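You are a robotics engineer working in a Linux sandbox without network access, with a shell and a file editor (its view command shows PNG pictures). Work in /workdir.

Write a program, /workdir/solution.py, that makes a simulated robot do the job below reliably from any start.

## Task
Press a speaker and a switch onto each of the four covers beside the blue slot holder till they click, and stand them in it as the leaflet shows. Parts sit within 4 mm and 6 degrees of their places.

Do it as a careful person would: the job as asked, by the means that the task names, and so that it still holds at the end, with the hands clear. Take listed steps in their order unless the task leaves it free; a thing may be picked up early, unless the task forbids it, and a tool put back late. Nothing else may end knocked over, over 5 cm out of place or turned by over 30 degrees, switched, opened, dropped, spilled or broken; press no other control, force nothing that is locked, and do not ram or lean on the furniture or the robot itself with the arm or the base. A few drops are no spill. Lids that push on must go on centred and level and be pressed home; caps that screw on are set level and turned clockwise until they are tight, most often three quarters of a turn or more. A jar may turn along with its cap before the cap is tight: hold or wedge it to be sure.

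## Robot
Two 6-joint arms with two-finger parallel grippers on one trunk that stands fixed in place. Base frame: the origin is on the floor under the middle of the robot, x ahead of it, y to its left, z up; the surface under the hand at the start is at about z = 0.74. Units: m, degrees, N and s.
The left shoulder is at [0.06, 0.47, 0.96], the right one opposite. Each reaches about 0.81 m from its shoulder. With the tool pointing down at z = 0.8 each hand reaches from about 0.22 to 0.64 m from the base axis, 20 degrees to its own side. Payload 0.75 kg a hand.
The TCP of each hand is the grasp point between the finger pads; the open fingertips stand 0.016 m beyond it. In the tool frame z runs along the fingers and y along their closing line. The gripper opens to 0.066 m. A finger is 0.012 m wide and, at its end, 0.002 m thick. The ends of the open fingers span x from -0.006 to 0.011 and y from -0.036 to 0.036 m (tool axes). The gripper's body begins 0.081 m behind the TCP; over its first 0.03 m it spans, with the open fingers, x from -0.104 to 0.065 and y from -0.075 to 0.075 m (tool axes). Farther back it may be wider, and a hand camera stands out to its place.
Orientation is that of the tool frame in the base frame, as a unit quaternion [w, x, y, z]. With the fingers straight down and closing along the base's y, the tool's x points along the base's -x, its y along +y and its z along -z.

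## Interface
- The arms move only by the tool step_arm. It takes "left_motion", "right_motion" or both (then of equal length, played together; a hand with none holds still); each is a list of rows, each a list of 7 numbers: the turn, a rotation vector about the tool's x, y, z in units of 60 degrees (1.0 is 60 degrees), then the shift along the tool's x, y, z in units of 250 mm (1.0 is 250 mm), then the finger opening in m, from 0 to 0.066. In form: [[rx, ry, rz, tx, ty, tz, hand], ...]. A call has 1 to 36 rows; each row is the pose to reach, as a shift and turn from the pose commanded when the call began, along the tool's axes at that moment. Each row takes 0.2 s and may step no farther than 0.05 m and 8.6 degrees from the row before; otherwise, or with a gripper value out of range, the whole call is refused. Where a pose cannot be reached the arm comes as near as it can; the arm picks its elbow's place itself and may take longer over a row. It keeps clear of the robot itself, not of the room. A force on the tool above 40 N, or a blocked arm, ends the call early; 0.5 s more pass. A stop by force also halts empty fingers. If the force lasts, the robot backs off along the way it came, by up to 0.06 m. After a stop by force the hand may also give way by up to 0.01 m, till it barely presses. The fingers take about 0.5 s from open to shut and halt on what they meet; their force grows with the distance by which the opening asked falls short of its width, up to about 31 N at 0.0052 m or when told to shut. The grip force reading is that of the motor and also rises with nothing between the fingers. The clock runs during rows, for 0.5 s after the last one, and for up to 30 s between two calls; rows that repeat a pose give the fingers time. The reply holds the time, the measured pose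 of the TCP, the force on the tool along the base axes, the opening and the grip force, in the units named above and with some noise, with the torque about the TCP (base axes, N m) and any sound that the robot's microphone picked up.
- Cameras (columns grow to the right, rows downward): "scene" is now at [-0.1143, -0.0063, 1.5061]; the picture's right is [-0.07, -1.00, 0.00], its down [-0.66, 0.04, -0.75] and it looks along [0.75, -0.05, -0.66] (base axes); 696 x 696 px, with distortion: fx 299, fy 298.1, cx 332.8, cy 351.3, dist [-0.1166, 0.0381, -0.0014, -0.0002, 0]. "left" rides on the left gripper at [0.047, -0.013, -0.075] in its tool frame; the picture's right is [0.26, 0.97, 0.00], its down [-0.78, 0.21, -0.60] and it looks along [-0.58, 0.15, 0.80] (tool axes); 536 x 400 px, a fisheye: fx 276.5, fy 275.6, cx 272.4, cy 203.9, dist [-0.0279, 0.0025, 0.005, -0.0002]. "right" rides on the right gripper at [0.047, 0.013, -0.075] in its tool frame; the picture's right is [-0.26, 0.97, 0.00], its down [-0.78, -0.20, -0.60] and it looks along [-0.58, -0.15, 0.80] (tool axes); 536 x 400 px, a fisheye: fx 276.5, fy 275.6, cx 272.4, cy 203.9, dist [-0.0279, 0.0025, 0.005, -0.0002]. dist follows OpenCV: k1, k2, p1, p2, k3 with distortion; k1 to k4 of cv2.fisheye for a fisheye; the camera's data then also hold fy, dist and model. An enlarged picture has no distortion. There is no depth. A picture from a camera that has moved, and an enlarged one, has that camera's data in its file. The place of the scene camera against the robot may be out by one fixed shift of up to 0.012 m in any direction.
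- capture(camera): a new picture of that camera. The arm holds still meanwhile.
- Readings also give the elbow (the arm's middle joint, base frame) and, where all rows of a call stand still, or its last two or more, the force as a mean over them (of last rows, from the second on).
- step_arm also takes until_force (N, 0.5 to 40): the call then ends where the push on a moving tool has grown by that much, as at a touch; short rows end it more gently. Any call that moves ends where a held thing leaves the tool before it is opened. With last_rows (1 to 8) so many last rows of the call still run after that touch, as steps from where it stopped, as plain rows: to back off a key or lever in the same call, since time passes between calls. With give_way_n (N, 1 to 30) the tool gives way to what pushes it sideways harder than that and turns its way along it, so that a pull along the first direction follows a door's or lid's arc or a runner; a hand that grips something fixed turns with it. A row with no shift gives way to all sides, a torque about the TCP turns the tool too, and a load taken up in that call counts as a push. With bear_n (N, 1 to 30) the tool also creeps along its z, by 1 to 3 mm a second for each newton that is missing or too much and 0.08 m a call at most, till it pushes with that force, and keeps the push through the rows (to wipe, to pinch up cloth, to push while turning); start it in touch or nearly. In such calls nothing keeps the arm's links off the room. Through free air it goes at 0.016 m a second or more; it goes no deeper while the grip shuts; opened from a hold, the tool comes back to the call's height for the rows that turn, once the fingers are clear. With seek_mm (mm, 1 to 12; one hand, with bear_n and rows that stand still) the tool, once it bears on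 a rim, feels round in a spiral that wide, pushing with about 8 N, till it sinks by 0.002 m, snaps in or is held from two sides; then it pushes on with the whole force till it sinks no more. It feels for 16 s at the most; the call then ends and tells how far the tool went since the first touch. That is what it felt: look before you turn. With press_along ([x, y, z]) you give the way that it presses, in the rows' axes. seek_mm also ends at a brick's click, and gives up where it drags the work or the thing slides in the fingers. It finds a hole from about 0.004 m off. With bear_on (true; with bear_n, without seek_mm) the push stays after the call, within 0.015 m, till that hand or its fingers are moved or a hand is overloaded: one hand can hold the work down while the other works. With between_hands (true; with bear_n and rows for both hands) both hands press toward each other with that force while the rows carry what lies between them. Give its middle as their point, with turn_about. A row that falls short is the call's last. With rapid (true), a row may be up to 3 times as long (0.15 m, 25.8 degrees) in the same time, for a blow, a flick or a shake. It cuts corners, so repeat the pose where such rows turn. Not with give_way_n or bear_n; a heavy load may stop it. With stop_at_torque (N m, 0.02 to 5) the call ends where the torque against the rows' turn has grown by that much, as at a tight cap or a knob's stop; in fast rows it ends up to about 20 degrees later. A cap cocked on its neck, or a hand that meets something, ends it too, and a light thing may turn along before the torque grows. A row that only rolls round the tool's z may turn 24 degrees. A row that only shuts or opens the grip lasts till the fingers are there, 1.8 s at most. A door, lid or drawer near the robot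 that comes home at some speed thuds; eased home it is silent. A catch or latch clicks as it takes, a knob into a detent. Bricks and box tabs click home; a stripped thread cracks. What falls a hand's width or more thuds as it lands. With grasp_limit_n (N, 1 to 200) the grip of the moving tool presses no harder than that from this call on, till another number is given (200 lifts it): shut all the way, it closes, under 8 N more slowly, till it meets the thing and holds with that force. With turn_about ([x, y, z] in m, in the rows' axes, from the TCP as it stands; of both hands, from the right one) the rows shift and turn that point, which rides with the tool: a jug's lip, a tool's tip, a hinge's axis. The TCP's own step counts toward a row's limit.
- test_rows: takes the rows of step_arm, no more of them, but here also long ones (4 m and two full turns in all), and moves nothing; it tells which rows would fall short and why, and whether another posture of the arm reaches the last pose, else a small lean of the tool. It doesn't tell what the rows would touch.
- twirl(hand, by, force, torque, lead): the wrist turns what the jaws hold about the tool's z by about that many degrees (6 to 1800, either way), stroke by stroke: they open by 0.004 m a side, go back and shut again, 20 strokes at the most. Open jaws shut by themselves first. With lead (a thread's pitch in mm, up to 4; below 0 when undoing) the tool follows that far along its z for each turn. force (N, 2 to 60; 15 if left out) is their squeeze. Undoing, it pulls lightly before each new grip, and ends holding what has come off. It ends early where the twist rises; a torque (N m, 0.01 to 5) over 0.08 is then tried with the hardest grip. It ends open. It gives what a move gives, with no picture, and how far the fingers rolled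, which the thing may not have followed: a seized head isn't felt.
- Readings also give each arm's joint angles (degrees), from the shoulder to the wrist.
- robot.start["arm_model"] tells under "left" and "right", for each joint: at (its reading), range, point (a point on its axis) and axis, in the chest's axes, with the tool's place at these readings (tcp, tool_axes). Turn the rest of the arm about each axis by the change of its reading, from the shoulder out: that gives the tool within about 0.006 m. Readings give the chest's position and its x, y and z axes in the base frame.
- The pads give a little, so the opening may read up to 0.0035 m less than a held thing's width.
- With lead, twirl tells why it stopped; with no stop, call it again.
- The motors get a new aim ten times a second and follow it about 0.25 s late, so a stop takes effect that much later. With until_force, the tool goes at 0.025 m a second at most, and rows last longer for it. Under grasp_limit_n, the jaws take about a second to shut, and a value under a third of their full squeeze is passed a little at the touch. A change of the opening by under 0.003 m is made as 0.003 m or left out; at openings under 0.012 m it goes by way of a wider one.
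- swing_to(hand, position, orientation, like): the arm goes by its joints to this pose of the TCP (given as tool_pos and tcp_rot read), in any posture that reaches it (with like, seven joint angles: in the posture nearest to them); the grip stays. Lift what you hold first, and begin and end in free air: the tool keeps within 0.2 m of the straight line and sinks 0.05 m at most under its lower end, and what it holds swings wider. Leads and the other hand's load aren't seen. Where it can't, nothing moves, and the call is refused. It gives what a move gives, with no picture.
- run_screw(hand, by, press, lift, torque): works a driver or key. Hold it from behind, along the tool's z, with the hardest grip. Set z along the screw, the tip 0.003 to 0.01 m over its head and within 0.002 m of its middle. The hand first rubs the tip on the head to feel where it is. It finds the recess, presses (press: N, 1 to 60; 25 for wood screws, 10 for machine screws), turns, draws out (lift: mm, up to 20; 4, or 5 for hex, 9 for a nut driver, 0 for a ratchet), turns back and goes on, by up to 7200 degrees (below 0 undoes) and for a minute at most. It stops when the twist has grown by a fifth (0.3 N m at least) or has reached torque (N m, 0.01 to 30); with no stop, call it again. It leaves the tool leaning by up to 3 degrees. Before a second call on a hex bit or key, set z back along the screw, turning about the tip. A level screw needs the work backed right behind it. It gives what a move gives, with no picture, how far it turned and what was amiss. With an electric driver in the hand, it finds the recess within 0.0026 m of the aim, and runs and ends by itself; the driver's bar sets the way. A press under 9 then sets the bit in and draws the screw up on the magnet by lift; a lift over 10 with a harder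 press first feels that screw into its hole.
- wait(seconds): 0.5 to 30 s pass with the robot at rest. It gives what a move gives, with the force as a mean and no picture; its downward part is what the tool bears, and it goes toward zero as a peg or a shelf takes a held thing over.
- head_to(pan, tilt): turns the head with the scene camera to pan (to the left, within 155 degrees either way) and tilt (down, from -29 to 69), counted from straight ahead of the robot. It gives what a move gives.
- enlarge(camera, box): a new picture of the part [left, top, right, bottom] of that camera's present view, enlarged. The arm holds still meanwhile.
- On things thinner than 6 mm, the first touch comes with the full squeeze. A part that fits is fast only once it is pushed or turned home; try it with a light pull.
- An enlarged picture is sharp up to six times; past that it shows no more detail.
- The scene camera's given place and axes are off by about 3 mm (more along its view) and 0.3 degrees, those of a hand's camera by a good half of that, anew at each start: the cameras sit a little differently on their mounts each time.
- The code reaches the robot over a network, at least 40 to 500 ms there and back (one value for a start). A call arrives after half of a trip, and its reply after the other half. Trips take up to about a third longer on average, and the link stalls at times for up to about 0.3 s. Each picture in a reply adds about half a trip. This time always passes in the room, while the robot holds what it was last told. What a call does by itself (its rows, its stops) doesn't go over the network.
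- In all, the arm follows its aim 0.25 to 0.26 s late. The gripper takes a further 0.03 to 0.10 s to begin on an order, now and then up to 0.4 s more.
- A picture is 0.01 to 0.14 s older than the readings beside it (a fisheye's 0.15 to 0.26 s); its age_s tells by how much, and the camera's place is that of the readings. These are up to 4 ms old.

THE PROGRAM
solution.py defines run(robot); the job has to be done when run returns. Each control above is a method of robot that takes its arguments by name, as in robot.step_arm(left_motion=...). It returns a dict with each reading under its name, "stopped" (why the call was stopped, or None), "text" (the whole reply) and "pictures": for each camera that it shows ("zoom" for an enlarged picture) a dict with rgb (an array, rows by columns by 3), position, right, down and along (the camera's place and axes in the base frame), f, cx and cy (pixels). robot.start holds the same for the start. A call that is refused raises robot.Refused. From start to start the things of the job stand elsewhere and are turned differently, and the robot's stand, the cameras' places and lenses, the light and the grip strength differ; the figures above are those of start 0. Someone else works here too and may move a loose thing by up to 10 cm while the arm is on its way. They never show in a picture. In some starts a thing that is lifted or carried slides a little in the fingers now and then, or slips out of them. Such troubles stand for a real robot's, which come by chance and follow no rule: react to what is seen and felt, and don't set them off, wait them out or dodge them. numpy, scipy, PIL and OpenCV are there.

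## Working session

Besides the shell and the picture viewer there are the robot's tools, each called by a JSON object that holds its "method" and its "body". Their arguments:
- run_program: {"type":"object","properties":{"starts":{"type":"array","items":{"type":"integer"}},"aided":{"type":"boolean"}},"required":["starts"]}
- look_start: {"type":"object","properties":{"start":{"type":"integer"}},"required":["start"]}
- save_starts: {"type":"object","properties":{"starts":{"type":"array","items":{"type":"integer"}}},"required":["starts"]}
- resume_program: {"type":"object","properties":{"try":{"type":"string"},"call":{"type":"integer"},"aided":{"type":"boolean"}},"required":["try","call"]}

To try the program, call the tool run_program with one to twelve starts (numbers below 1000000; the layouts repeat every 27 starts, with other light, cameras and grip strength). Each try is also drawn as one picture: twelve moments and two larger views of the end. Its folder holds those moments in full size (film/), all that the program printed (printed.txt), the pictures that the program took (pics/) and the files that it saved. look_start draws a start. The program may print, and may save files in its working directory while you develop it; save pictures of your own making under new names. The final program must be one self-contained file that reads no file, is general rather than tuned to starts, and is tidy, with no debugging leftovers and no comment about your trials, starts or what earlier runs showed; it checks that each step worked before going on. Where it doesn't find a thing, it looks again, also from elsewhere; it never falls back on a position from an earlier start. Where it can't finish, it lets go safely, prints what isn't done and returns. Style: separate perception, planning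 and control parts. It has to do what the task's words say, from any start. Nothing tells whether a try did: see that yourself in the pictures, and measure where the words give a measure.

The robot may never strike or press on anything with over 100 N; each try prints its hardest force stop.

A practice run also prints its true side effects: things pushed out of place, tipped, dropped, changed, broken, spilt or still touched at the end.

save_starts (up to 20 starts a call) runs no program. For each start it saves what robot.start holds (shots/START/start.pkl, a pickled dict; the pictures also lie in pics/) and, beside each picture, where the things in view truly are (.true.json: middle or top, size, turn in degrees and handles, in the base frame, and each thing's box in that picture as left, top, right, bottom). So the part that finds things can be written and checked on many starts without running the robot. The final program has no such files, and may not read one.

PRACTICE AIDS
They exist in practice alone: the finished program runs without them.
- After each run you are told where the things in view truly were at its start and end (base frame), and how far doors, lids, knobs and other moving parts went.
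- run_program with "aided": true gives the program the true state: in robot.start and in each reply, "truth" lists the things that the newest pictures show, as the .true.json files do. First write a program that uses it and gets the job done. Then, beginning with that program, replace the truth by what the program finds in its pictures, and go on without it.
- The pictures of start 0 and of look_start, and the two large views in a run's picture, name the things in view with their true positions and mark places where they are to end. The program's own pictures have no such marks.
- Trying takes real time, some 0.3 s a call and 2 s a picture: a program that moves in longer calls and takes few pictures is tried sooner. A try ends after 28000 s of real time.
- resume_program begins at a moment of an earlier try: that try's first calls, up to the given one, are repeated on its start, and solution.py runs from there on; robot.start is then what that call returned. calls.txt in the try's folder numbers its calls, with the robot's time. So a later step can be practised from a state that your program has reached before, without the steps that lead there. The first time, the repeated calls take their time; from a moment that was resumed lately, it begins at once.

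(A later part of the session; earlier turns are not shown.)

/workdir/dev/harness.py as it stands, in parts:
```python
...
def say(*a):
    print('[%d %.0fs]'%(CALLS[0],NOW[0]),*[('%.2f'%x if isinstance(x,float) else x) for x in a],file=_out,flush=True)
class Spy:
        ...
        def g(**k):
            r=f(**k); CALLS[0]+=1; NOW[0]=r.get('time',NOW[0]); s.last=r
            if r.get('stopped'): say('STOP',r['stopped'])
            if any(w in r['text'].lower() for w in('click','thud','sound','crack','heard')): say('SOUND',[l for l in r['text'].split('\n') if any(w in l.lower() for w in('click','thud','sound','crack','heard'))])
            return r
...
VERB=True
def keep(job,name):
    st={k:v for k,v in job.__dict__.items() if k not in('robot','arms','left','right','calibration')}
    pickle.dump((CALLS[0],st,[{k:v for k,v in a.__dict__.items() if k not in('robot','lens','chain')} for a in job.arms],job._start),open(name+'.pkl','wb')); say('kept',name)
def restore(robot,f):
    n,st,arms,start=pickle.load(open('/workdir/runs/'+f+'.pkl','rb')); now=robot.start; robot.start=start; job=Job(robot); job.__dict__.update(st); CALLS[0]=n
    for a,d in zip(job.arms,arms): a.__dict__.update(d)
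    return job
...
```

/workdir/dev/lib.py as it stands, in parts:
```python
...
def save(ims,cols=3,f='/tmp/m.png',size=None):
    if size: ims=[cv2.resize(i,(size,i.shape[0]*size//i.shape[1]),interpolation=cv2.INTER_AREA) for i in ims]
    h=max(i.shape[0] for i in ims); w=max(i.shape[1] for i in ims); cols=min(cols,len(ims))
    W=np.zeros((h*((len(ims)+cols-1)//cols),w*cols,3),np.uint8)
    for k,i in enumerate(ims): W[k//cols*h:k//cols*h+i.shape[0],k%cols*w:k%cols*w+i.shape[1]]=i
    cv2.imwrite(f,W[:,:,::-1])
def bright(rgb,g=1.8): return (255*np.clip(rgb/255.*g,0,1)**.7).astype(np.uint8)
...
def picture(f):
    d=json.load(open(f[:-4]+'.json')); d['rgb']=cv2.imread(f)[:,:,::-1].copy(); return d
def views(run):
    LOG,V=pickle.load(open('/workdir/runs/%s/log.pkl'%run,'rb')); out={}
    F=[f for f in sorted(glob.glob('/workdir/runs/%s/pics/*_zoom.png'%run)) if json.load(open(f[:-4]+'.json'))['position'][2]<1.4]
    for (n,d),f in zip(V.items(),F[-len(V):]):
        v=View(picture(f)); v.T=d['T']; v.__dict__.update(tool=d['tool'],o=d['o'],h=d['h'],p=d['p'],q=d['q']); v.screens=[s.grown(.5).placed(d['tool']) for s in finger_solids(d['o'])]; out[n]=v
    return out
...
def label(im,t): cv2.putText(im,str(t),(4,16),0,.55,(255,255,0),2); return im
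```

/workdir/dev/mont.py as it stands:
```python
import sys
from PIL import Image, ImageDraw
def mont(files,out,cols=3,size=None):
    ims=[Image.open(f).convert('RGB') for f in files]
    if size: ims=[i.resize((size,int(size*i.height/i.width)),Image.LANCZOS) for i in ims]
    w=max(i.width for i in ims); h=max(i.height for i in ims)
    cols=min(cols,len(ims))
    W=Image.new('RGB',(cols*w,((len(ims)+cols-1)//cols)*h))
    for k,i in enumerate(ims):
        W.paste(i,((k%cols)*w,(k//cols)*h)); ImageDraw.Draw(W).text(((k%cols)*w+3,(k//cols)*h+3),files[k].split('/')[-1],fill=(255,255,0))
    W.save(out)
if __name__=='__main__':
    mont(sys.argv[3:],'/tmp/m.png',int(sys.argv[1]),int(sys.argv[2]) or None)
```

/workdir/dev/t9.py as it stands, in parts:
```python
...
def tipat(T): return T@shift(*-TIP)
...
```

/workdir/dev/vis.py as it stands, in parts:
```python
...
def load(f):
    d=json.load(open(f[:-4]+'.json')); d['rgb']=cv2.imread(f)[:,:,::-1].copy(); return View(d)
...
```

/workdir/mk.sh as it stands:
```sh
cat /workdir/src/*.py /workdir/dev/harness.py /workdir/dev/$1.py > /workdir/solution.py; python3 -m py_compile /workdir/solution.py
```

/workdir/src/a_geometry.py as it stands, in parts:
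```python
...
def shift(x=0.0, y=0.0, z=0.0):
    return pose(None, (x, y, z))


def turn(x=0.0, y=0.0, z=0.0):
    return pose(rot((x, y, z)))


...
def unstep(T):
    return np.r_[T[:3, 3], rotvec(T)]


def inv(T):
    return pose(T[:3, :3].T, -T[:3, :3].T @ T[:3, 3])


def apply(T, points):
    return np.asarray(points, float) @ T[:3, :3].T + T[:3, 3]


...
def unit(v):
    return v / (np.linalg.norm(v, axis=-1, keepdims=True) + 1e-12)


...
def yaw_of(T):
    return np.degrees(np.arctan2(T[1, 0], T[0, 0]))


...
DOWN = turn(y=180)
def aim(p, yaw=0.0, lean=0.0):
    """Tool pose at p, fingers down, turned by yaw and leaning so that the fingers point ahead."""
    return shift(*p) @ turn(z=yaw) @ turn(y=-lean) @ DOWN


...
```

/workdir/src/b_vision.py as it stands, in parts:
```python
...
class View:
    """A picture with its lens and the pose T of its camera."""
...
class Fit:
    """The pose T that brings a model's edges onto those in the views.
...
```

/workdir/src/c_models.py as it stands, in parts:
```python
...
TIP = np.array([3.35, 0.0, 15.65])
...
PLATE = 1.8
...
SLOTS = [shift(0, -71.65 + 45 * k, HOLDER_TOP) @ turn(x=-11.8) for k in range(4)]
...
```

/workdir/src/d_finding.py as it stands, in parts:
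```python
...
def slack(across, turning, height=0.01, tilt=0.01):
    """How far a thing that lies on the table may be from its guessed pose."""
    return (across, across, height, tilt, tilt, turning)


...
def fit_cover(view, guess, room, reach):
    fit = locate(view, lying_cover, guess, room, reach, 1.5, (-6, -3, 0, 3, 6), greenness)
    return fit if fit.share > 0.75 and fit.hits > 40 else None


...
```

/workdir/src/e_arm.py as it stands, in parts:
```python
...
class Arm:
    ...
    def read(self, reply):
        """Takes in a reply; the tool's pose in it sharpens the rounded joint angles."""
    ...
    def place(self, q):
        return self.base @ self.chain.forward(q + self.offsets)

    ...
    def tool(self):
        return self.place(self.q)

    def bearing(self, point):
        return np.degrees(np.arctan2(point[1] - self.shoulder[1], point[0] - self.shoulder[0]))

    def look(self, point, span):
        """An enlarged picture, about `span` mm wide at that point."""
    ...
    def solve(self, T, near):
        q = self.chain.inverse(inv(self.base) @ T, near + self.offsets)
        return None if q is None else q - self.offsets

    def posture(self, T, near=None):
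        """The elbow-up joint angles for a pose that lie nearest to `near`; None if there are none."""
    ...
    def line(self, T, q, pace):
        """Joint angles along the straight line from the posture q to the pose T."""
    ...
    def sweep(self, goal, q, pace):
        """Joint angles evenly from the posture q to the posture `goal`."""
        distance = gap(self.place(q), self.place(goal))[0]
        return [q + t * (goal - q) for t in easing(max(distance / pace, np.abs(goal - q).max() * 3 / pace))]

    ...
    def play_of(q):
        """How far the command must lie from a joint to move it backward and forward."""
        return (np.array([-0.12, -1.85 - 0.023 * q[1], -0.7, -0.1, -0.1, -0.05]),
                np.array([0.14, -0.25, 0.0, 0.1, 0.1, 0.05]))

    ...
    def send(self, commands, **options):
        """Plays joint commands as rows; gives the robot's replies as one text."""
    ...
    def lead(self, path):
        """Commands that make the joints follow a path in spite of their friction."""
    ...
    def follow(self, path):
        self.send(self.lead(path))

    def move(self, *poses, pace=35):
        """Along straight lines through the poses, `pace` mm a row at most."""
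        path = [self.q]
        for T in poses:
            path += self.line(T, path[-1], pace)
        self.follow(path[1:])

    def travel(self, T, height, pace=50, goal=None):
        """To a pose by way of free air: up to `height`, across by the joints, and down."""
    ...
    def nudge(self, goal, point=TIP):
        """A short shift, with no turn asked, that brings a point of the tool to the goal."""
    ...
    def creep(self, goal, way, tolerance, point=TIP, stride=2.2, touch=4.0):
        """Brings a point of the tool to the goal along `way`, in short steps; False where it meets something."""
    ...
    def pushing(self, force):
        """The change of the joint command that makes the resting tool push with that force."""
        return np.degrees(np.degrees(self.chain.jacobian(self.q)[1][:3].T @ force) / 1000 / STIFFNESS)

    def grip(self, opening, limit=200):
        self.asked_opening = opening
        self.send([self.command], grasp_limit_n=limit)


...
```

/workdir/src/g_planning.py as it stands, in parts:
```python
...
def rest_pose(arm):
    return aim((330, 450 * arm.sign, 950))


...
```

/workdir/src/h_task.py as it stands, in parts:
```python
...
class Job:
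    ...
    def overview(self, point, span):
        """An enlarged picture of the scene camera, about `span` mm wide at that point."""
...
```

View /tmp/m.png

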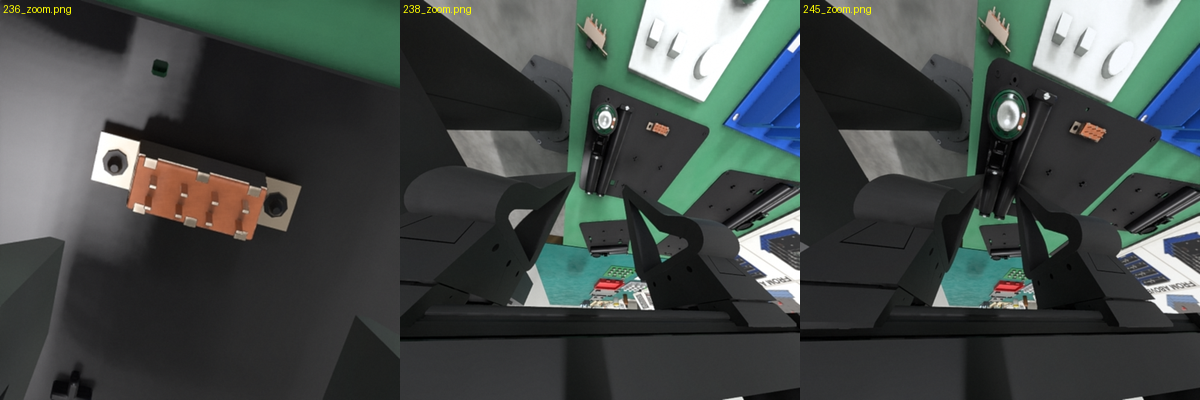

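```bash
cd /workdir && cat > dev/x15.py <<'EOF'
def experiment(robot):
    job=restore(robot,'021_start27/lifted'); L,R=job.arms; W=job.W
    G2=tipat(shift(-14,49,4.5)@turn(z=180)@DOWN)
    v=L.look(apply(L.tool@inv(G2),(0,-10,0)),240); f=Fit([v],lying_cover,L.tool@inv(G2),(2,2,1,2,2,2),(8,6,4,3,2,2)); say('in hand',f.share,f.hits,unstep(G2@inv(L.tool)@f.T)); G2=inv(f.T)@L.tool
    seat=job.holder@SLOTS[3]@shift(0,.9,75)@turn(x=90)
    T=shift(-100,0,90)@seat@G2; q=L.solve(T,np.array([50,45,80,-105,50,-140.])); say(q)
    up=L.sweep(L.q-(0,12,0,0,0,0),L.q,40); path=up+L.sweep(q,up[-1],35)
    say([int(apply(L.place(p)@inv(G2),[(s*62,-75,0) for s in(1,-1)])[:,2].min()) for p in path])
    L.follow(path); job.G=G2
    v=L.look(apply(L.tool@inv(G2),(0,-10,0)),240); f=Fit([v],lying_cover,L.tool@inv(G2),(2,2,1,2,2,2),(8,6,4,3,2,2)); say('in hand',f.share,f.hits,unstep(G2@inv(L.tool)@f.T))
    robot.capture(camera='left'); job.overview(seat[:3,3],400)
    L.move(seat@shift(0,42,8)@G2,pace=25); L.look(apply(L.tool@inv(G2),(0,-75,0)),200); robot.capture(camera='left'); job.overview(seat[:3,3],400); keep(job,'before')
EOF
sh mk.sh x15
```

```text
(no output)
```

{"method": "resume_program", "body": {"try": "runs/021_start27", "call": 208}}

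```text
start 27: the program ran to its end; ended at 246 s after 13 calls; force stops 0; side effects: wj cover0 is still touched; picture: runs/022_start27/film.png
truly, at the start (base frame, m): bare safe cover middle [0.399, -0.056, 0.749], turned -87.0 degrees; bare safe cover middle [0.402, -0.232, 0.749], turned -159.0 degrees; bare safe cover middle [0.603, -0.055, 0.749], turned -84.0 degrees; bare safe cover middle [0.626, -0.212, 0.749], turned -93.0 degrees; green safe speaker middle [0.4, 0.172, 0.756], turned -90.0 degrees; silver power switch middle [0.307, 0.181, 0.743], turned -80.0 degrees; green safe speaker middle [0.4, 0.136, 0.756], turned -90.0 degrees; silver power switch middle [0.302, 0.112, 0.743], turned 73.0 degrees; green safe speaker middle [0.4, 0.1, 0.756], turned -90.0 degrees; silver power switch middle [0.302, 0.053, 0.743], turned 77.0 degrees; green safe speaker middle [0.4, 0.064, 0.756], turned -90.0 degrees; silver power switch middle [0.358, 0.064, 0.757], turned -90.0 degrees; white parts board middle [0.378, 0.118, 0.747], turned -90.0 degrees; grey tray middle [0.415, 0.305, 0.751], turned -90.0 degrees
truly, at the end (base frame, m): bare safe cover middle [0.623, 0.11, 0.86], turned -90.0 degrees; bare safe cover middle [0.402, -0.232, 0.749], turned -159.0 degrees; bare safe cover middle [0.603, -0.055, 0.749], turned -84.0 degrees; bare safe cover middle [0.626, -0.212, 0.749], turned -93.0 degrees; green safe speaker middle [0.4, 0.172, 0.756], turned -90.0 degrees; silver power switch middle [0.307, 0.181, 0.743], turned -80.0 degrees; green safe speaker middle [0.4, 0.136, 0.756], turned -90.0 degrees; silver power switch middle [0.302, 0.112, 0.743], turned 73.0 degrees; green safe speaker middle [0.4, 0.1,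 0.756], turned -90.0 degrees; silver power switch middle [0.302, 0.053, 0.743], turned 77.0 degrees; green safe speaker middle [0.626, 0.074, 0.917], turned -90.0 degrees; silver power switch middle [0.623, 0.065, 0.852], turned -90.0 degrees; green test cell middle [0.66, 0.34, 0.765], turned -90.0 degrees; leaflet middle [0.836, -0.047, 0.873], turned -93.0 degrees; white parts board middle [0.378, 0.118, 0.747], turned -90.0 degrees; green circuit board middle [0.535, -0.467, 0.752], turned -90.0 degrees
```

```bash
cd /workdir && cat runs/022_start27/log.txt; python3 dev/mont.py 4 400 $(ls runs/022_start27/pics/*zoom.png runs/022_start27/pics/*left.png | sort)
```

```text
[209 0s] in hand 0.91 107 [ 0.94  1.89  0.49 -0.36  0.54  0.06]
[209 0s] [  52.13   29.35  101.32 -106.97   52.23 -137.54]
[209 0s] [790, 814, 839, 864, 889, 900, 903, 910, 928, 925, 916, 902, 885, 865, 848, 834, 827, 828, 831, 832]
[210 240s]   go left [520. 129. 956.] err [ 0.38  0.47 -2.19] [-0.48  0.56  0.37]
[211 240s] in hand 0.40 47 [ 0.35 -0.03 -0.04 -0.15  0.46 -0.01]
[216 244s]   go left [621. 129. 909.] err [-0.64  1.52 -2.81] [-0.32  0.56  0.08]
[221 246s] kept before
```

View /tmp/m.png

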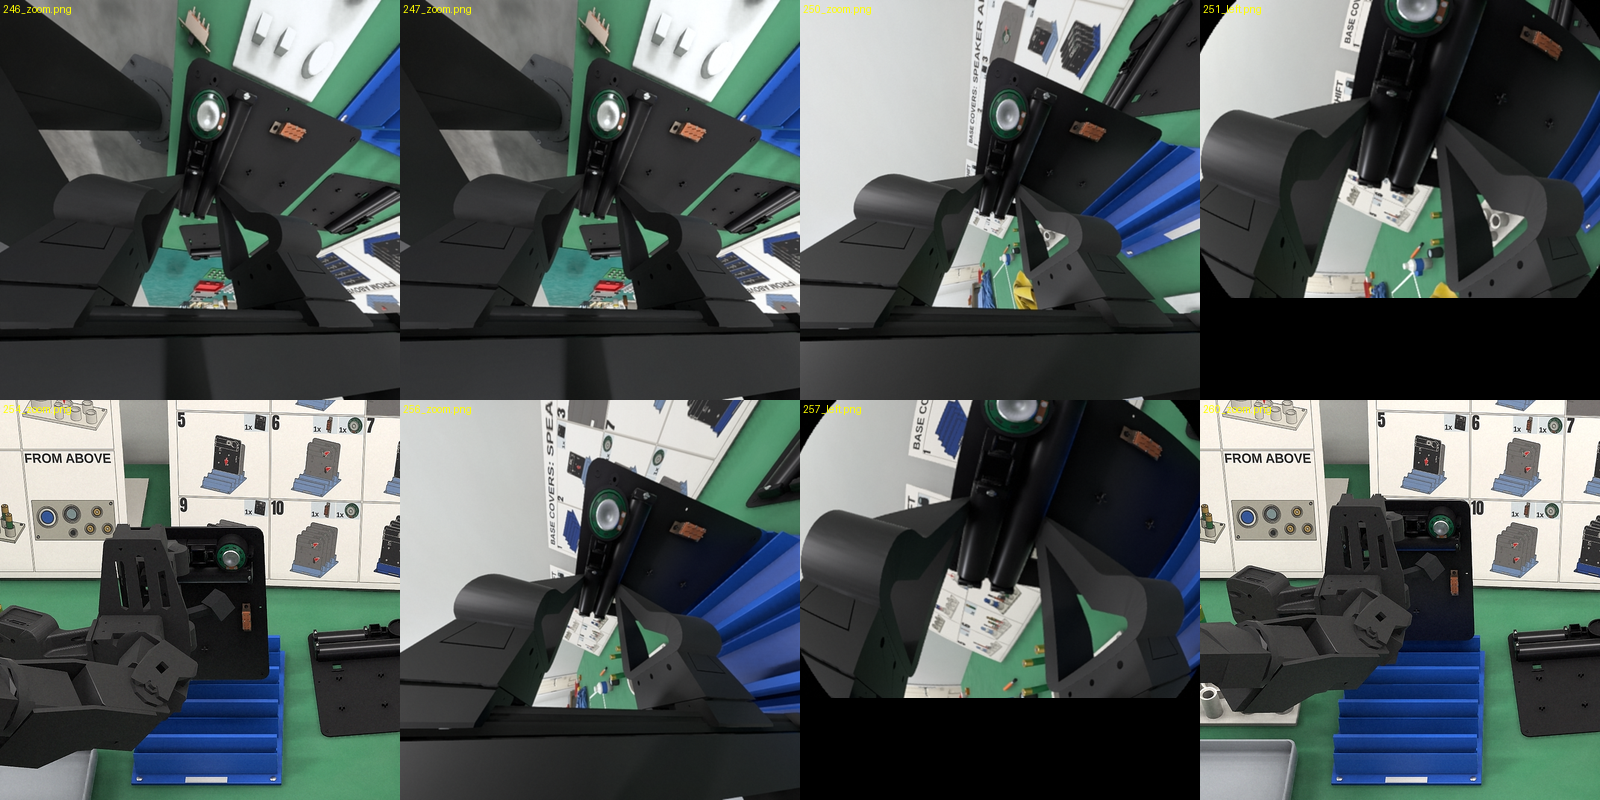

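```bash
cd /workdir && cat > dev/x16.py <<'EOF'
def experiment(robot):
    job=restore(robot,'022_start27/before'); L,R=job.arms; G2=job.G
    seat=job.holder@SLOTS[3]@shift(0,.9,75)@turn(x=90); pt=apply(inv(G2),(0,-75,0))
    for h,o in ((30,2.2),(18,2),(6,.5),(1,0)):
        L.move(seat@shift(0,h,o)@G2,pace=10); say(h,L.force,apply(inv(seat)@L.tool,pt))
    L.look(apply(L.tool@inv(G2),(0,-75,0)),200); job.overview(seat[:3,3],400)
    L.grip(54); L.move(L.tool@shift(z=-50),pace=20); L.look(seat[:3,3],260); job.overview(seat[:3,3],400)
    L.travel(rest_pose(L),930); job.overview(seat[:3,3],300); keep(job,'stood')
    C=min(job.covers,key=lambda T:np.linalg.norm(T[:2,3]-(600,-55))); say(C[:3,3],yaw_of(C))
    P=C@shift(0,-62,PLATE); b=R.bearing(P[:3,3]); R.asked_opening=40
    for lean in (0,10,15,20,25,30):
        T=tipat(aim(P[:3,3],b,lean))
        if R.posture(shift(z=40)@T) is not None: break
    say('lean',lean,b); R.travel(shift(z=40)@T,800); v=R.look(C[:3,3],260); f=fit_cover(v,C,slack(3,1,1,.3),10); say(f.share,unstep(inv(C)@f.T)); C=f.T
    R.move(shift(z=5)@T); R.creep(P[:3,3]-(0,0,3),np.array([0,0,-1.]),.5,touch=3); say(apply(inv(P)@R.tool,TIP),R.force); keep(job,'touch')
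    d=-unit(np.r_[P[:2,3]-R.shoulder[:2],0]); goal=shift(*60*d)@R.tool
    path=R.line(goal,R.q,10); cs=R.lead(path); R.send([c+R.pushing(np.array([0,0,-8.])) for c in cs]); say(apply(inv(P)@R.tool,TIP),R.force)
    R.move(shift(z=40)@R.tool); v=R.look(C[:3,3]+50*d,300); f=fit_cover(v,shift(*50*d)@C,slack(3,3,1,.3),55); say(f.share,f.T[:3,3]-C[:3,3],yaw_of(f.T)-yaw_of(C),60*d)
EOF
sh mk.sh x16
```

```text
(no output)
```

{"method": "resume_program", "body": {"try": "runs/022_start27", "call": 221}}

```text
start 27: the program ran to its end; ended at 279 s after 28 calls; force stops 0; side effects: none; picture: runs/023_start27/film.png
truly, at the start (base frame, m): bare safe cover middle [0.399, -0.056, 0.749], turned -87.0 degrees; bare safe cover middle [0.402, -0.232, 0.749], turned -159.0 degrees; bare safe cover middle [0.603, -0.055, 0.749], turned -84.0 degrees; bare safe cover middle [0.626, -0.212, 0.749], turned -93.0 degrees; green safe speaker middle [0.4, 0.172, 0.756], turned -90.0 degrees; silver power switch middle [0.307, 0.181, 0.743], turned -80.0 degrees; green safe speaker middle [0.4, 0.136, 0.756], turned -90.0 degrees; silver power switch middle [0.302, 0.112, 0.743], turned 73.0 degrees; green safe speaker middle [0.4, 0.1, 0.756], turned -90.0 degrees; silver power switch middle [0.302, 0.053, 0.743], turned 77.0 degrees; green safe speaker middle [0.4, 0.064, 0.756], turned -90.0 degrees; silver power switch middle [0.358, 0.064, 0.757], turned -90.0 degrees; white parts board middle [0.378, 0.118, 0.747], turned -90.0 degrees; grey tray middle [0.415, 0.305, 0.751], turned -90.0 degrees
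truly, at the end (base frame, m): bare safe cover middle [0.626, 0.109, 0.821], turned -90.0 degrees; bare safe cover middle [0.402, -0.232, 0.749], turned -159.0 degrees; bare safe cover middle [0.56, -0.09, 0.749], turned -82.0 degrees; bare safe cover middle [0.626, -0.216, 0.749], turned -90.0 degrees; green safe speaker middle [0.4, 0.172, 0.756], turned -90.0 degrees; silver power switch middle [0.307, 0.181, 0.743], turned -80.0 degrees; green safe speaker middle [0.4, 0.136, 0.756], turned -90.0 degrees; silver power switch middle [0.302, 0.112, 0.743], turned 73.0 degrees; green safe speaker middle [0.4, 0.1, 0.756], turned -90.0 degrees; silver power switch middle [0.302, 0.053, 0.743], turned 77.0 degrees; green safe speaker middle [0.632, 0.073, 0.878], turned -90.0 degrees; silver power switch middle [0.626, 0.064, 0.813], turned -90.0 degrees; yellow cloth middle [0.452, 0.537, 0.756], its own corners [[0.421, 0.619, 0.741], [0.372, 0.532, 0.76], [0.416, 0.433, 0.741], [0.537, 0.543, 0.741]], 30% lying open; white parts board middle [0.378, 0.118, 0.747], turned -90.0 degrees; grey tray middle [0.415, 0.305, 0.751], turned -90.0 degrees; leaflet middle [0.836, -0.047, 0.873], turned -93.0 degrees
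```

```bash
cd /workdir && cat runs/023_start27/log.txt; python3 dev/mont.py 4 400 $(ls runs/023_start27/pics/*zoom.png | sort | tail -n +2)
```

```text
[222 247s]   go left [624. 129. 896.] err [-0.81  0.76 -2.87] [-0.02  0.7  -0.1 ]
[222 247s] 30 [-6.3  5.7  2.2] [ -0.75 -48.02   3.92]
[223 249s]   go left [622. 129. 884.] err [ 0.55  0.5  -0.12] [0.   0.26 0.16]
[223 249s] 18 [-3.5  4.9  3.4] [ -0.44 -57.01   1.95]
[224 250s]   go left [621. 129. 872.] err [ 0.05  1.56 -2.47] [0.25 0.58 0.32]
[224 250s] 6 [0.2 0.9 2.3] [ -1.97 -71.49   1.11]
[225 252s]   go left [621. 129. 867.] err [0.59 0.3  0.55] [-0.13  0.09 -0.1 ]
[225 252s] 1 [2.9 0.  3.5] [ -0.06 -73.32  -0.23]
[231 257s]   go left [572. 130. 878.] err [ 0.02 -1.66  0.69] [ 0.02  0.12 -0.18]
[236 264s]   go left [330. 450. 950.] err [ 1.23 -0.38  1.6 ] [ 0.28 -0.17 -0.04]
[239 265s] kept stood
[239 265s] [600.14 -53.87 740.  ] -84.12
[239 265s] lean 10 40.58
[240 270s]   go right [539. -60. 798.] err [-1.04 -0.6  -4.61] [-0.46  0.31 -0.07]
[241 270s] 1.00 [ 3.    0.47 -0.6  -0.02 -0.01  0.06]
[242 271s]   go right [539. -60. 763.] err [-1.91 -1.   -3.9 ] [-0.49  0.52  0.01]
[243 272s]   nudge right [ 1.91  1.   -2.2 ] left [ 0.14 -0.21 -2.32] Fz 3.60
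[244 273s]   nudge right [ 0.14 -0.21 -2.2 ] left [-0.03 -0.29 -2.01] Fz 5.80
[245 274s]   nudge right [-0.03 -0.29 -2.2 ] left [-0.17 -0.32 -2.18] Fz 7.60
[246 274s]   nudge right [-0.17 -0.32 -2.2 ] left [-0.66 -0.65 -1.62] Fz 13.50
[246 274s] [-0.58  0.72  0.43] [ 3.2  5.4 13.5]
[246 274s] kept touch
[247 277s] [ 34.57 -49.73   1.26] [10.1  8.8  1.6]
[248 279s]   go right [493. -99. 799.] err [0.15 1.61 1.55] [ 0.36  0.25 -0.24]
[249 279s] 0.94 [-42.79 -34.23   1.85] 2.27 [-45.57 -39.03  -0.  ]
```

View /tmp/m.png

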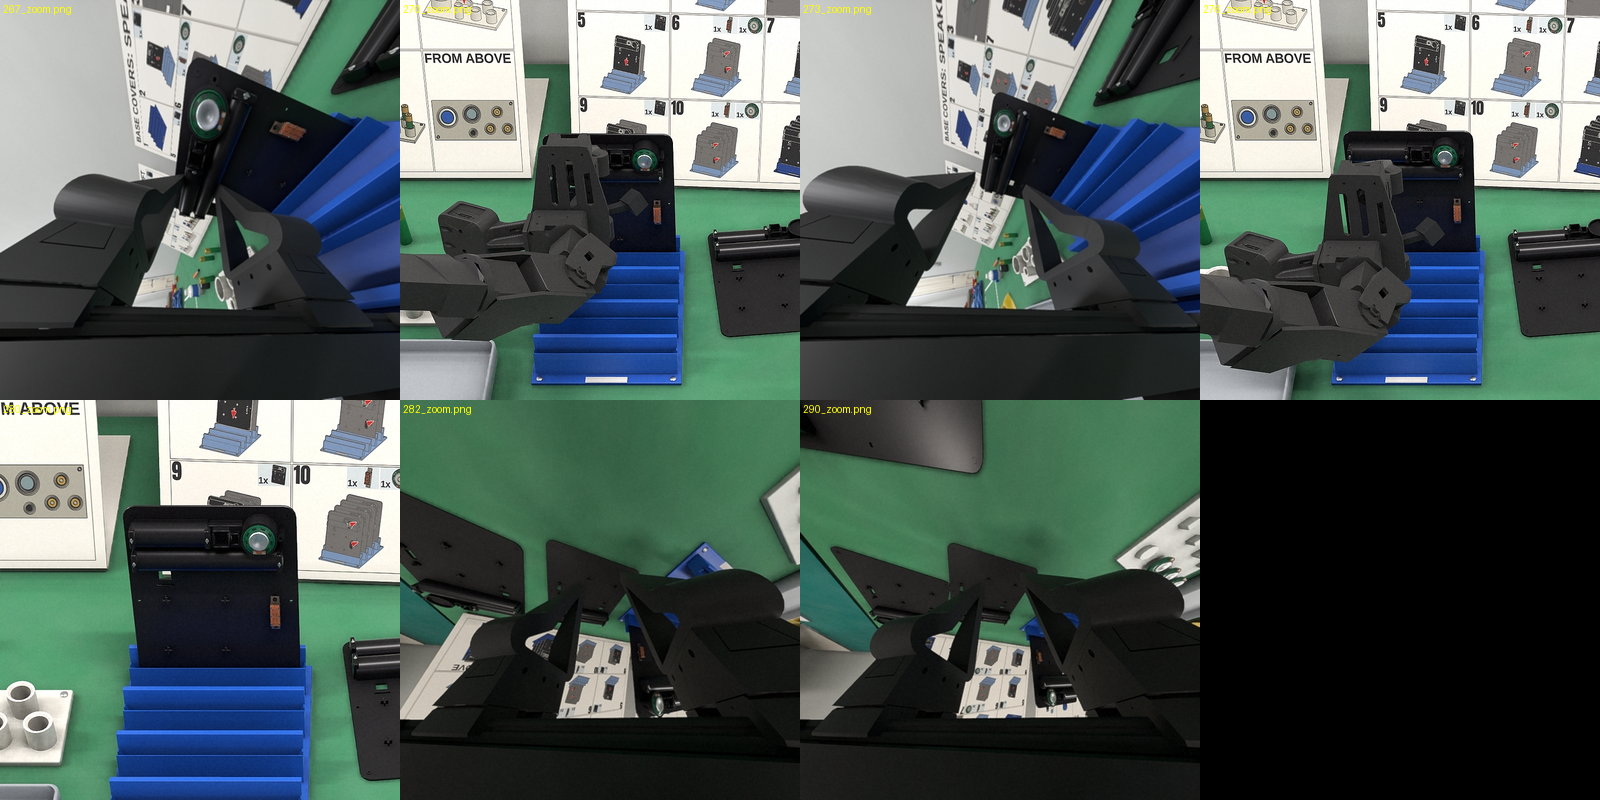

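```bash
cd /workdir && cat > dev/x17.py <<'EOF'
def press(L,forces):
    q0=L.q.copy(); p0=apply(L.tool,TIP); low,high=L.play_of(q0); side=np.zeros(3)
    for F in forces:
        d=L.pushing(np.array([0,0,-F])+side); c=q0+d+np.r_[0,high[1:3],0,0,0]
        t=L.send([c]*2); e=p0-apply(L.tool,TIP); side[:2]+=0.5*e[:2]; yield F
        if 'heard' in t: break
def experiment(robot):
    global VERB
    job=restore(robot,'019_start27/gripped'); L,R=job.arms; W=job.W; VERB=False
    L.grip(0); L.send([L.command]*2)
    def cover():
        v=L.look(apply(W,(30,-10,0)),220); f=Fit([v],lying_cover,W,slack(3,1,.3,.1),(12,8,4,3,2,2)); return f.T
    W=cover(); rel=inv(W)@L.tool; say('tip in seat',apply(inv(W@shift(45.1,-7.9,6))@L.tool,TIP)); p0=apply(rel,TIP); dn=np.array([0,0,-1.])
    for o in ((2.2,0),(-2.2,0),(0,2.2),(0,-2.2),(1.3,0),(-1.3,0),(0,1.3),(0,-1.3),(.7,0),(0,.7)):
        L.move(W@shift(*o,12)@rel); W=cover(); g=apply(W,p0+(*o,0))
        L.move(W@shift(*o,6)@rel); L.creep(g+(0,0,3),dn,.35,touch=9); a=apply(inv(W)@L.tool,TIP)-p0
        tr=[]
        for k in range(4):
            e=apply(L.tool,TIP); L.nudge(np.r_[g[:2],e[2]-1.6]); tr.append((apply(inv(W)@L.tool,TIP)-p0).round(1))
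            if L.force[2]>4.5: break
        W2=cover(); say(o,'above',a,'trace',*tr,'F',L.force[2],'rel',apply(inv(W2)@L.tool,TIP)-p0); W=W2
        L.look(apply(L.tool,TIP),40)
EOF
sh mk.sh x17
```

```text
(no output)
```

{"method": "resume_program", "body": {"try": "runs/019_start27", "call": 193}}

```text
start 27: the program ran to its end; ended at 321 s after 126 calls; force stops 0; side effects: wj switch3 is still touched; picture: runs/024_start27/film.png
truly, at the start (base frame, m): bare safe cover middle [0.399, -0.056, 0.749], turned -87.0 degrees; bare safe cover middle [0.402, -0.232, 0.749], turned -159.0 degrees; bare safe cover middle [0.603, -0.055, 0.749], turned -84.0 degrees; bare safe cover middle [0.626, -0.212, 0.749], turned -93.0 degrees; green safe speaker middle [0.4, 0.172, 0.756], turned -90.0 degrees; silver power switch middle [0.307, 0.181, 0.743], turned -80.0 degrees; green safe speaker middle [0.4, 0.136, 0.756], turned -90.0 degrees; silver power switch middle [0.302, 0.112, 0.743], turned 73.0 degrees; green safe speaker middle [0.4, 0.1, 0.756], turned -90.0 degrees; silver power switch middle [0.302, 0.053, 0.743], turned 77.0 degrees; green safe speaker middle [0.4, 0.064, 0.756], turned -90.0 degrees; silver power switch middle [0.358, 0.064, 0.757], turned -90.0 degrees; white parts board middle [0.378, 0.118, 0.747], turned -90.0 degrees; grey tray middle [0.415, 0.305, 0.751], turned -90.0 degrees
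truly, at the end (base frame, m): bare safe cover middle [0.38, -0.03, 0.749], turned 91.0 degrees; bare safe cover middle [0.402, -0.232, 0.749], turned -159.0 degrees; bare safe cover middle [0.603, -0.055, 0.749], turned -84.0 degrees; bare safe cover middle [0.626, -0.212, 0.749], turned -93.0 degrees; green safe speaker middle [0.4, 0.172, 0.756], turned -90.0 degrees; silver power switch middle [0.307, 0.181, 0.743], turned -80.0 degrees; green safe speaker middle [0.4, 0.136, 0.756], turned -90.0 degrees; silver power switch middle [0.302, 0.112, 0.743], turned 73.0 degrees; green safe speaker middle [0.4, 0.1, 0.756], turned -90.0 degrees; silver power switch middle [0.302, 0.053, 0.743], turned 77.0 degrees; green safe speaker middle [0.323, 0.005, 0.758], turned 90.0 degrees; silver power switch middle [0.387, 0.014, 0.751], turned 91.0 degrees; white parts board middle [0.378, 0.118, 0.747], turned -90.0 degrees; grey tray middle [0.415, 0.305, 0.751], turned -90.0 degrees; green circuit board middle [0.535, -0.467, 0.752], turned -90.0 degrees; red door shell middle [0.535, -0.634, 0.748], turned -90.0 degrees
```

```bash
cd /workdir && cat runs/024_start27/log.txt; cat > dev/t10.py <<'EOF'
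exec(open('dev/lib.py').read())
V=views(sys.argv[1]); save([label(bright(v.rgb,1.8)[40:300,190:450],n) for n,v in V.items() if v.f[0]>900],5,size=300)
EOF
python3 dev/t10.py 024_start27
```

```text
[196 223s] tip in seat [-0.16 -0.67  1.35]
[208 234s] (2.2, 0) above [ 1.72 -0.57  4.71] trace [ 1.6 -0.7  4.7] [ 1.5 -0.7  4.7] [ 1.9 -0.3  2.2] [ 1.4 -0.6  2. ] F 3.00 rel [ 2.82 -0.38  2.15]
[220 243s] (-2.2, 0) above [-1.86  0.04  1.55] trace [-2.4 -0.5  0.5] [-2.8 -0.9 -0.4] [-2.9 -0.9 -0.5] [-2.8 -0.9 -0.7] F 6.80 rel [-4.16 -1.28 -0.32]
[233 253s] (0, 2.2) above [0.4  2.07 2.21] trace [0.4 1.9 2.3] [0.6 2.1 1.1] [-0.8  1.   0.9] [-1.1  0.7  0.9] F 5.40 rel [-0.98  0.77  1.07]
[245 262s] (0, -2.2) above [ 0.28 -2.37  1.1 ] trace [ 0.4 -2.5  1.1] [ 0.3 -2.5  1. ] [ 0.3 -2.6  1. ] [-0.3 -2.9  1. ] F 5.60 rel [-0.06 -2.93  1.12]
[257 272s] (1.3, 0) above [1.04 0.77 1.76] trace [0.9 0.6 1.3] [0.7 0.5 1.3] [0.3 0.4 1. ] [ 1.1  0.2 -0.8] F 3.30 rel [ 0.26  0.04 -0.9 ]
[269 281s] (-1.3, 0) above [-1.88  0.3   3.11] trace [-2.1  0.3  3.1] [-1.8  0.2  1.1] [-1.8 -0.1  1.1] [-2.4 -0.5  1.1] F 3.90 rel [-2.64 -0.88  1.29]
[280 290s] (0, 1.3) above [-0.43  0.14  3.75] trace [-0.5  0.1  3.7] [1.2 1.6 1.1] [0.4 1.  0.9] F 8.00 rel [0.45 0.43 1.09]
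[292 299s] (0, -1.3) above [-0.14 -1.28  2.79] trace [-0.1 -1.3  2.1] [ 0.1 -1.3  1.1] [-0.1 -1.4  1.1] [-0.3 -1.6  1.1] F 4.10 rel [-0.23 -1.58  1.15]
[305 310s] (0.7, 0) above [-0.45  0.03  2.4 ] trace [-0.4  0.   2.4] [0.2 0.7 1.6] [ 1.  1. -1.] [ 0.8  0.6 -1.5] F 10.00 rel [ 0.02 -0.29 -1.21]
[318 320s] (0, 0.7) above [ 0.86 -0.16  2.69] trace [ 0.6 -0.3  2.7] [-0.5  0.1  2.4] [-0.5  0.6  1.6] [-0.7  0.6  1.2] F 3.30 rel [-0.86  0.12  1.44]
```

View /tmp/m.png

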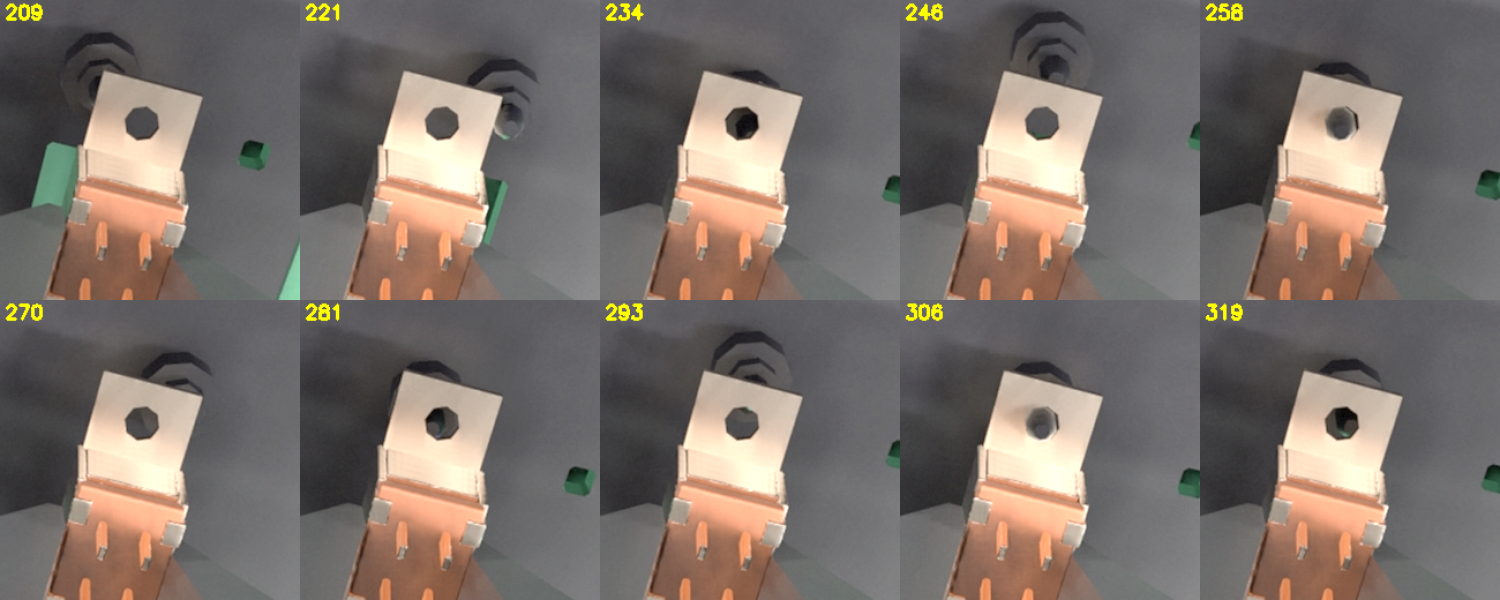

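```bash
cd /workdir && cat > dev/x18.py <<'EOF'
def experiment(robot):
    job=restore(robot,'019_start27/gripped'); L,R=job.arms; W=job.W; L.read(robot.wait(seconds=.5)); p0=apply(L.tool,TIP); T0=L.tool
    L.look(apply(L.tool,TIP),40)
    r=robot.step_arm(left_motion=[[0,0,0,0,0,0,0]]*3,bear_n=18,seek_mm=3); L.read(r); say(r['text'],unstep(inv(T0)@L.tool))
    L.look(apply(L.tool,TIP),40)
EOF
sh mk.sh x18
```

```text
(no output)
```

{"method": "resume_program", "body": {"try": "runs/024_start27", "call": 319}}

```text
start 27: the program ran to its end; ended at 327 s after 4 calls; force stops 0; side effects: wj switch3 is still touched; picture: runs/025_start27/film.png
truly, at the start (base frame, m): bare safe cover middle [0.399, -0.056, 0.749], turned -87.0 degrees; bare safe cover middle [0.402, -0.232, 0.749], turned -159.0 degrees; bare safe cover middle [0.603, -0.055, 0.749], turned -84.0 degrees; bare safe cover middle [0.626, -0.212, 0.749], turned -93.0 degrees; green safe speaker middle [0.4, 0.172, 0.756], turned -90.0 degrees; silver power switch middle [0.307, 0.181, 0.743], turned -80.0 degrees; green safe speaker middle [0.4, 0.136, 0.756], turned -90.0 degrees; silver power switch middle [0.302, 0.112, 0.743], turned 73.0 degrees; green safe speaker middle [0.4, 0.1, 0.756], turned -90.0 degrees; silver power switch middle [0.302, 0.053, 0.743], turned 77.0 degrees; green safe speaker middle [0.4, 0.064, 0.756], turned -90.0 degrees; silver power switch middle [0.358, 0.064, 0.757], turned -90.0 degrees; white parts board middle [0.378, 0.118, 0.747], turned -90.0 degrees; grey tray middle [0.415, 0.305, 0.751], turned -90.0 degrees
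truly, at the end (base frame, m): bare safe cover middle [0.378, -0.03, 0.749], turned 91.0 degrees; bare safe cover middle [0.402, -0.232, 0.749], turned -159.0 degrees; bare safe cover middle [0.603, -0.055, 0.749], turned -84.0 degrees; bare safe cover middle [0.626, -0.212, 0.749], turned -93.0 degrees; green safe speaker middle [0.4, 0.172, 0.756], turned -90.0 degrees; silver power switch middle [0.307, 0.181, 0.743], turned -80.0 degrees; green safe speaker middle [0.4, 0.136, 0.756], turned -90.0 degrees; silver power switch middle [0.302, 0.112, 0.743], turned 73.0 degrees; green safe speaker middle [0.4, 0.1, 0.756], turned -90.0 degrees; silver power switch middle [0.302, 0.053, 0.743], turned 77.0 degrees; green safe speaker middle [0.321, 0.005, 0.758], turned 91.0 degrees; silver power switch middle [0.385, 0.015, 0.747], turned 91.0 degrees; white parts board middle [0.378, 0.118, 0.747], turned -90.0 degrees; grey tray middle [0.415, 0.305, 0.751], turned -90.0 degrees; green circuit board middle [0.535, -0.467, 0.752], turned -90.0 degrees; red door shell middle [0.535, -0.634, 0.748], turned -90.0 degrees
```

{"method": "resume_program", "body": {"try": "runs/024_start27", "call": 293}}

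```text
start 27: the program ran to its end; ended at 307 s after 4 calls; force stops 0; side effects: wj switch3 is still touched; picture: runs/026_start27/film.png
truly, at the start (base frame, m): bare safe cover middle [0.399, -0.056, 0.749], turned -87.0 degrees; bare safe cover middle [0.402, -0.232, 0.749], turned -159.0 degrees; bare safe cover middle [0.603, -0.055, 0.749], turned -84.0 degrees; bare safe cover middle [0.626, -0.212, 0.749], turned -93.0 degrees; green safe speaker middle [0.4, 0.172, 0.756], turned -90.0 degrees; silver power switch middle [0.307, 0.181, 0.743], turned -80.0 degrees; green safe speaker middle [0.4, 0.136, 0.756], turned -90.0 degrees; silver power switch middle [0.302, 0.112, 0.743], turned 73.0 degrees; green safe speaker middle [0.4, 0.1, 0.756], turned -90.0 degrees; silver power switch middle [0.302, 0.053, 0.743], turned 77.0 degrees; green safe speaker middle [0.4, 0.064, 0.756], turned -90.0 degrees; silver power switch middle [0.358, 0.064, 0.757], turned -90.0 degrees; white parts board middle [0.378, 0.118, 0.747], turned -90.0 degrees; grey tray middle [0.415, 0.305, 0.751], turned -90.0 degrees
truly, at the end (base frame, m): bare safe cover middle [0.381, -0.03, 0.749], turned 91.0 degrees; bare safe cover middle [0.402, -0.232, 0.749], turned -159.0 degrees; bare safe cover middle [0.603, -0.055, 0.749], turned -84.0 degrees; bare safe cover middle [0.626, -0.212, 0.749], turned -93.0 degrees; green safe speaker middle [0.4, 0.172, 0.756], turned -90.0 degrees; silver power switch middle [0.307, 0.181, 0.743], turned -80.0 degrees; green safe speaker middle [0.4, 0.136, 0.756], turned -90.0 degrees; silver power switch middle [0.302, 0.112, 0.743], turned 73.0 degrees; green safe speaker middle [0.4, 0.1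, 0.756], turned -90.0 degrees; silver power switch middle [0.302, 0.053, 0.743], turned 77.0 degrees; green safe speaker middle [0.324, 0.005, 0.758], turned 90.0 degrees; silver power switch middle [0.388, 0.015, 0.747], turned 91.0 degrees; white parts board middle [0.378, 0.118, 0.747], turned -90.0 degrees; grey tray middle [0.415, 0.305, 0.751], turned -90.0 degrees; green circuit board middle [0.535, -0.467, 0.752], turned -90.0 degrees; red door shell middle [0.535, -0.634, 0.748], turned -90.0 degrees
```

```bash
cd /workdir && grep -v '^right\|^chest\|^head\|elbow' runs/025_start27/log.txt runs/026_start27/log.txt -h; python3 dev/mont.py 4 400 $(ls runs/025_start27/pics/*zoom.png | tail -2) $(ls runs/026_start27/pics/*zoom.png | tail -2)
```

```text
[196 327s] STOP stopped in row 3 (left hand): it sank and bears again, or is held from two sides; the commanded pose is now the measured one
[196 327s] SOUND ['heard: snap']
[196 327s] time: 327.2
left_tool_pos: [0.3876, 0.0112, 0.7615]
left_tcp_rot: [0.006, -0.011, 1.0, -0.01]
left_ft_force: [2.7, -3.9, 5.3]
left_mean force: [2.32, -2.1, 10.85]
left_moment: [0.04, -0.02, -0.01]
left_opening: 0.006
left_grip_force: 19.6
left_joint angles: [54.4, 56.2, 0.0, 56.6, 0.2, 65.9, 55.6]
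left joints allow a turn about the tool's z of: [230.0, -120.0]
the left tool went since the first touch: [-0.0025, 0.0028, -0.0037]
heard: snap
stopped in row 3 (left hand): it sank and bears again, or is held from two sides; the commanded pose is now the measured one [ 1.79  1.73  3.67  1.34 -0.95 -0.19]
[196 307s] STOP stopped in row 3 (left hand): it sank and bears again, or is held from two sides; the commanded pose is now the measured one
[196 307s] SOUND ['heard: snap']
[196 307s] time: 307.1
left_tool_pos: [0.3913, 0.0108, 0.7618]
left_tcp_rot: [0.005, -0.01, 1.0, -0.011]
left_ft_force: [2.0, -2.9, 6.7]
left_mean force: [0.45, -0.64, 11.27]
left_moment: [0.02, -0.03, -0.03]
left_opening: 0.006
left_grip_force: 20.0
left_joint angles: [54.1, 56.7, 0.0, 55.5, 0.3, 66.4, 55.1]
left joints allow a turn about the tool's z of: [230.0, -120.0]
the left tool went since the first touch: [-0.002, 0.0023, -0.0033]
heard: snap
stopped in row 3 (left hand): it sank and bears again, or is held from two sides; the commanded pose is now the measured one [ 1.05  1.27  3.32  1.45 -0.92 -0.02]
```

View /tmp/m.png

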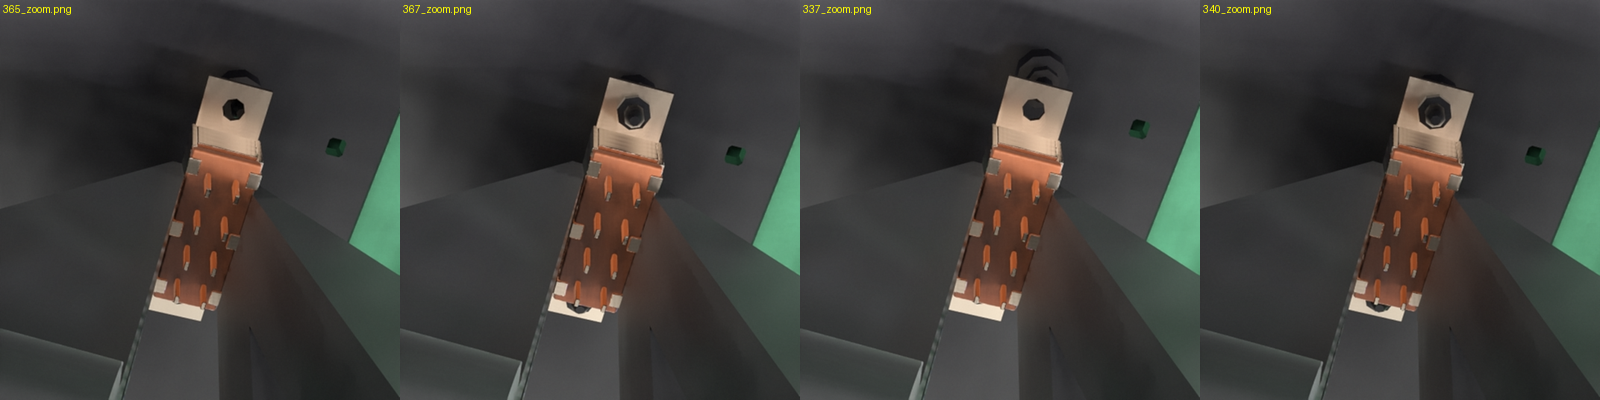

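```bash
cd /workdir && cat > dev/t11.py <<'EOF'
exec(open('dev/lib.py').read())
ims=[]
for s in (1,5,8,11,14,17):
    F=[f for f in sorted(glob.glob('runs/014_start%d/pics/*_zoom.png'%s)) if json.load(open(f[:-4]+'.json'))['position'][2]>1.4]
    v=View(picture(F[2])); ims.append(label(v.rgb.astype(np.uint8),s)); print(v.f,v.rgb.shape)
save(ims,3,size=530)
EOF
python3 dev/t11.py
```

```text
[1853.4 1853.4] (696, 696, 3)
[1852.7 1852.7] (696, 696, 3)
[1810.2 1810.2] (696, 696, 3)
[1852.7 1852.7] (696, 696, 3)
[1780.1 1780.1] (696, 696, 3)
[1856.5 1856.5] (696, 696, 3)
```

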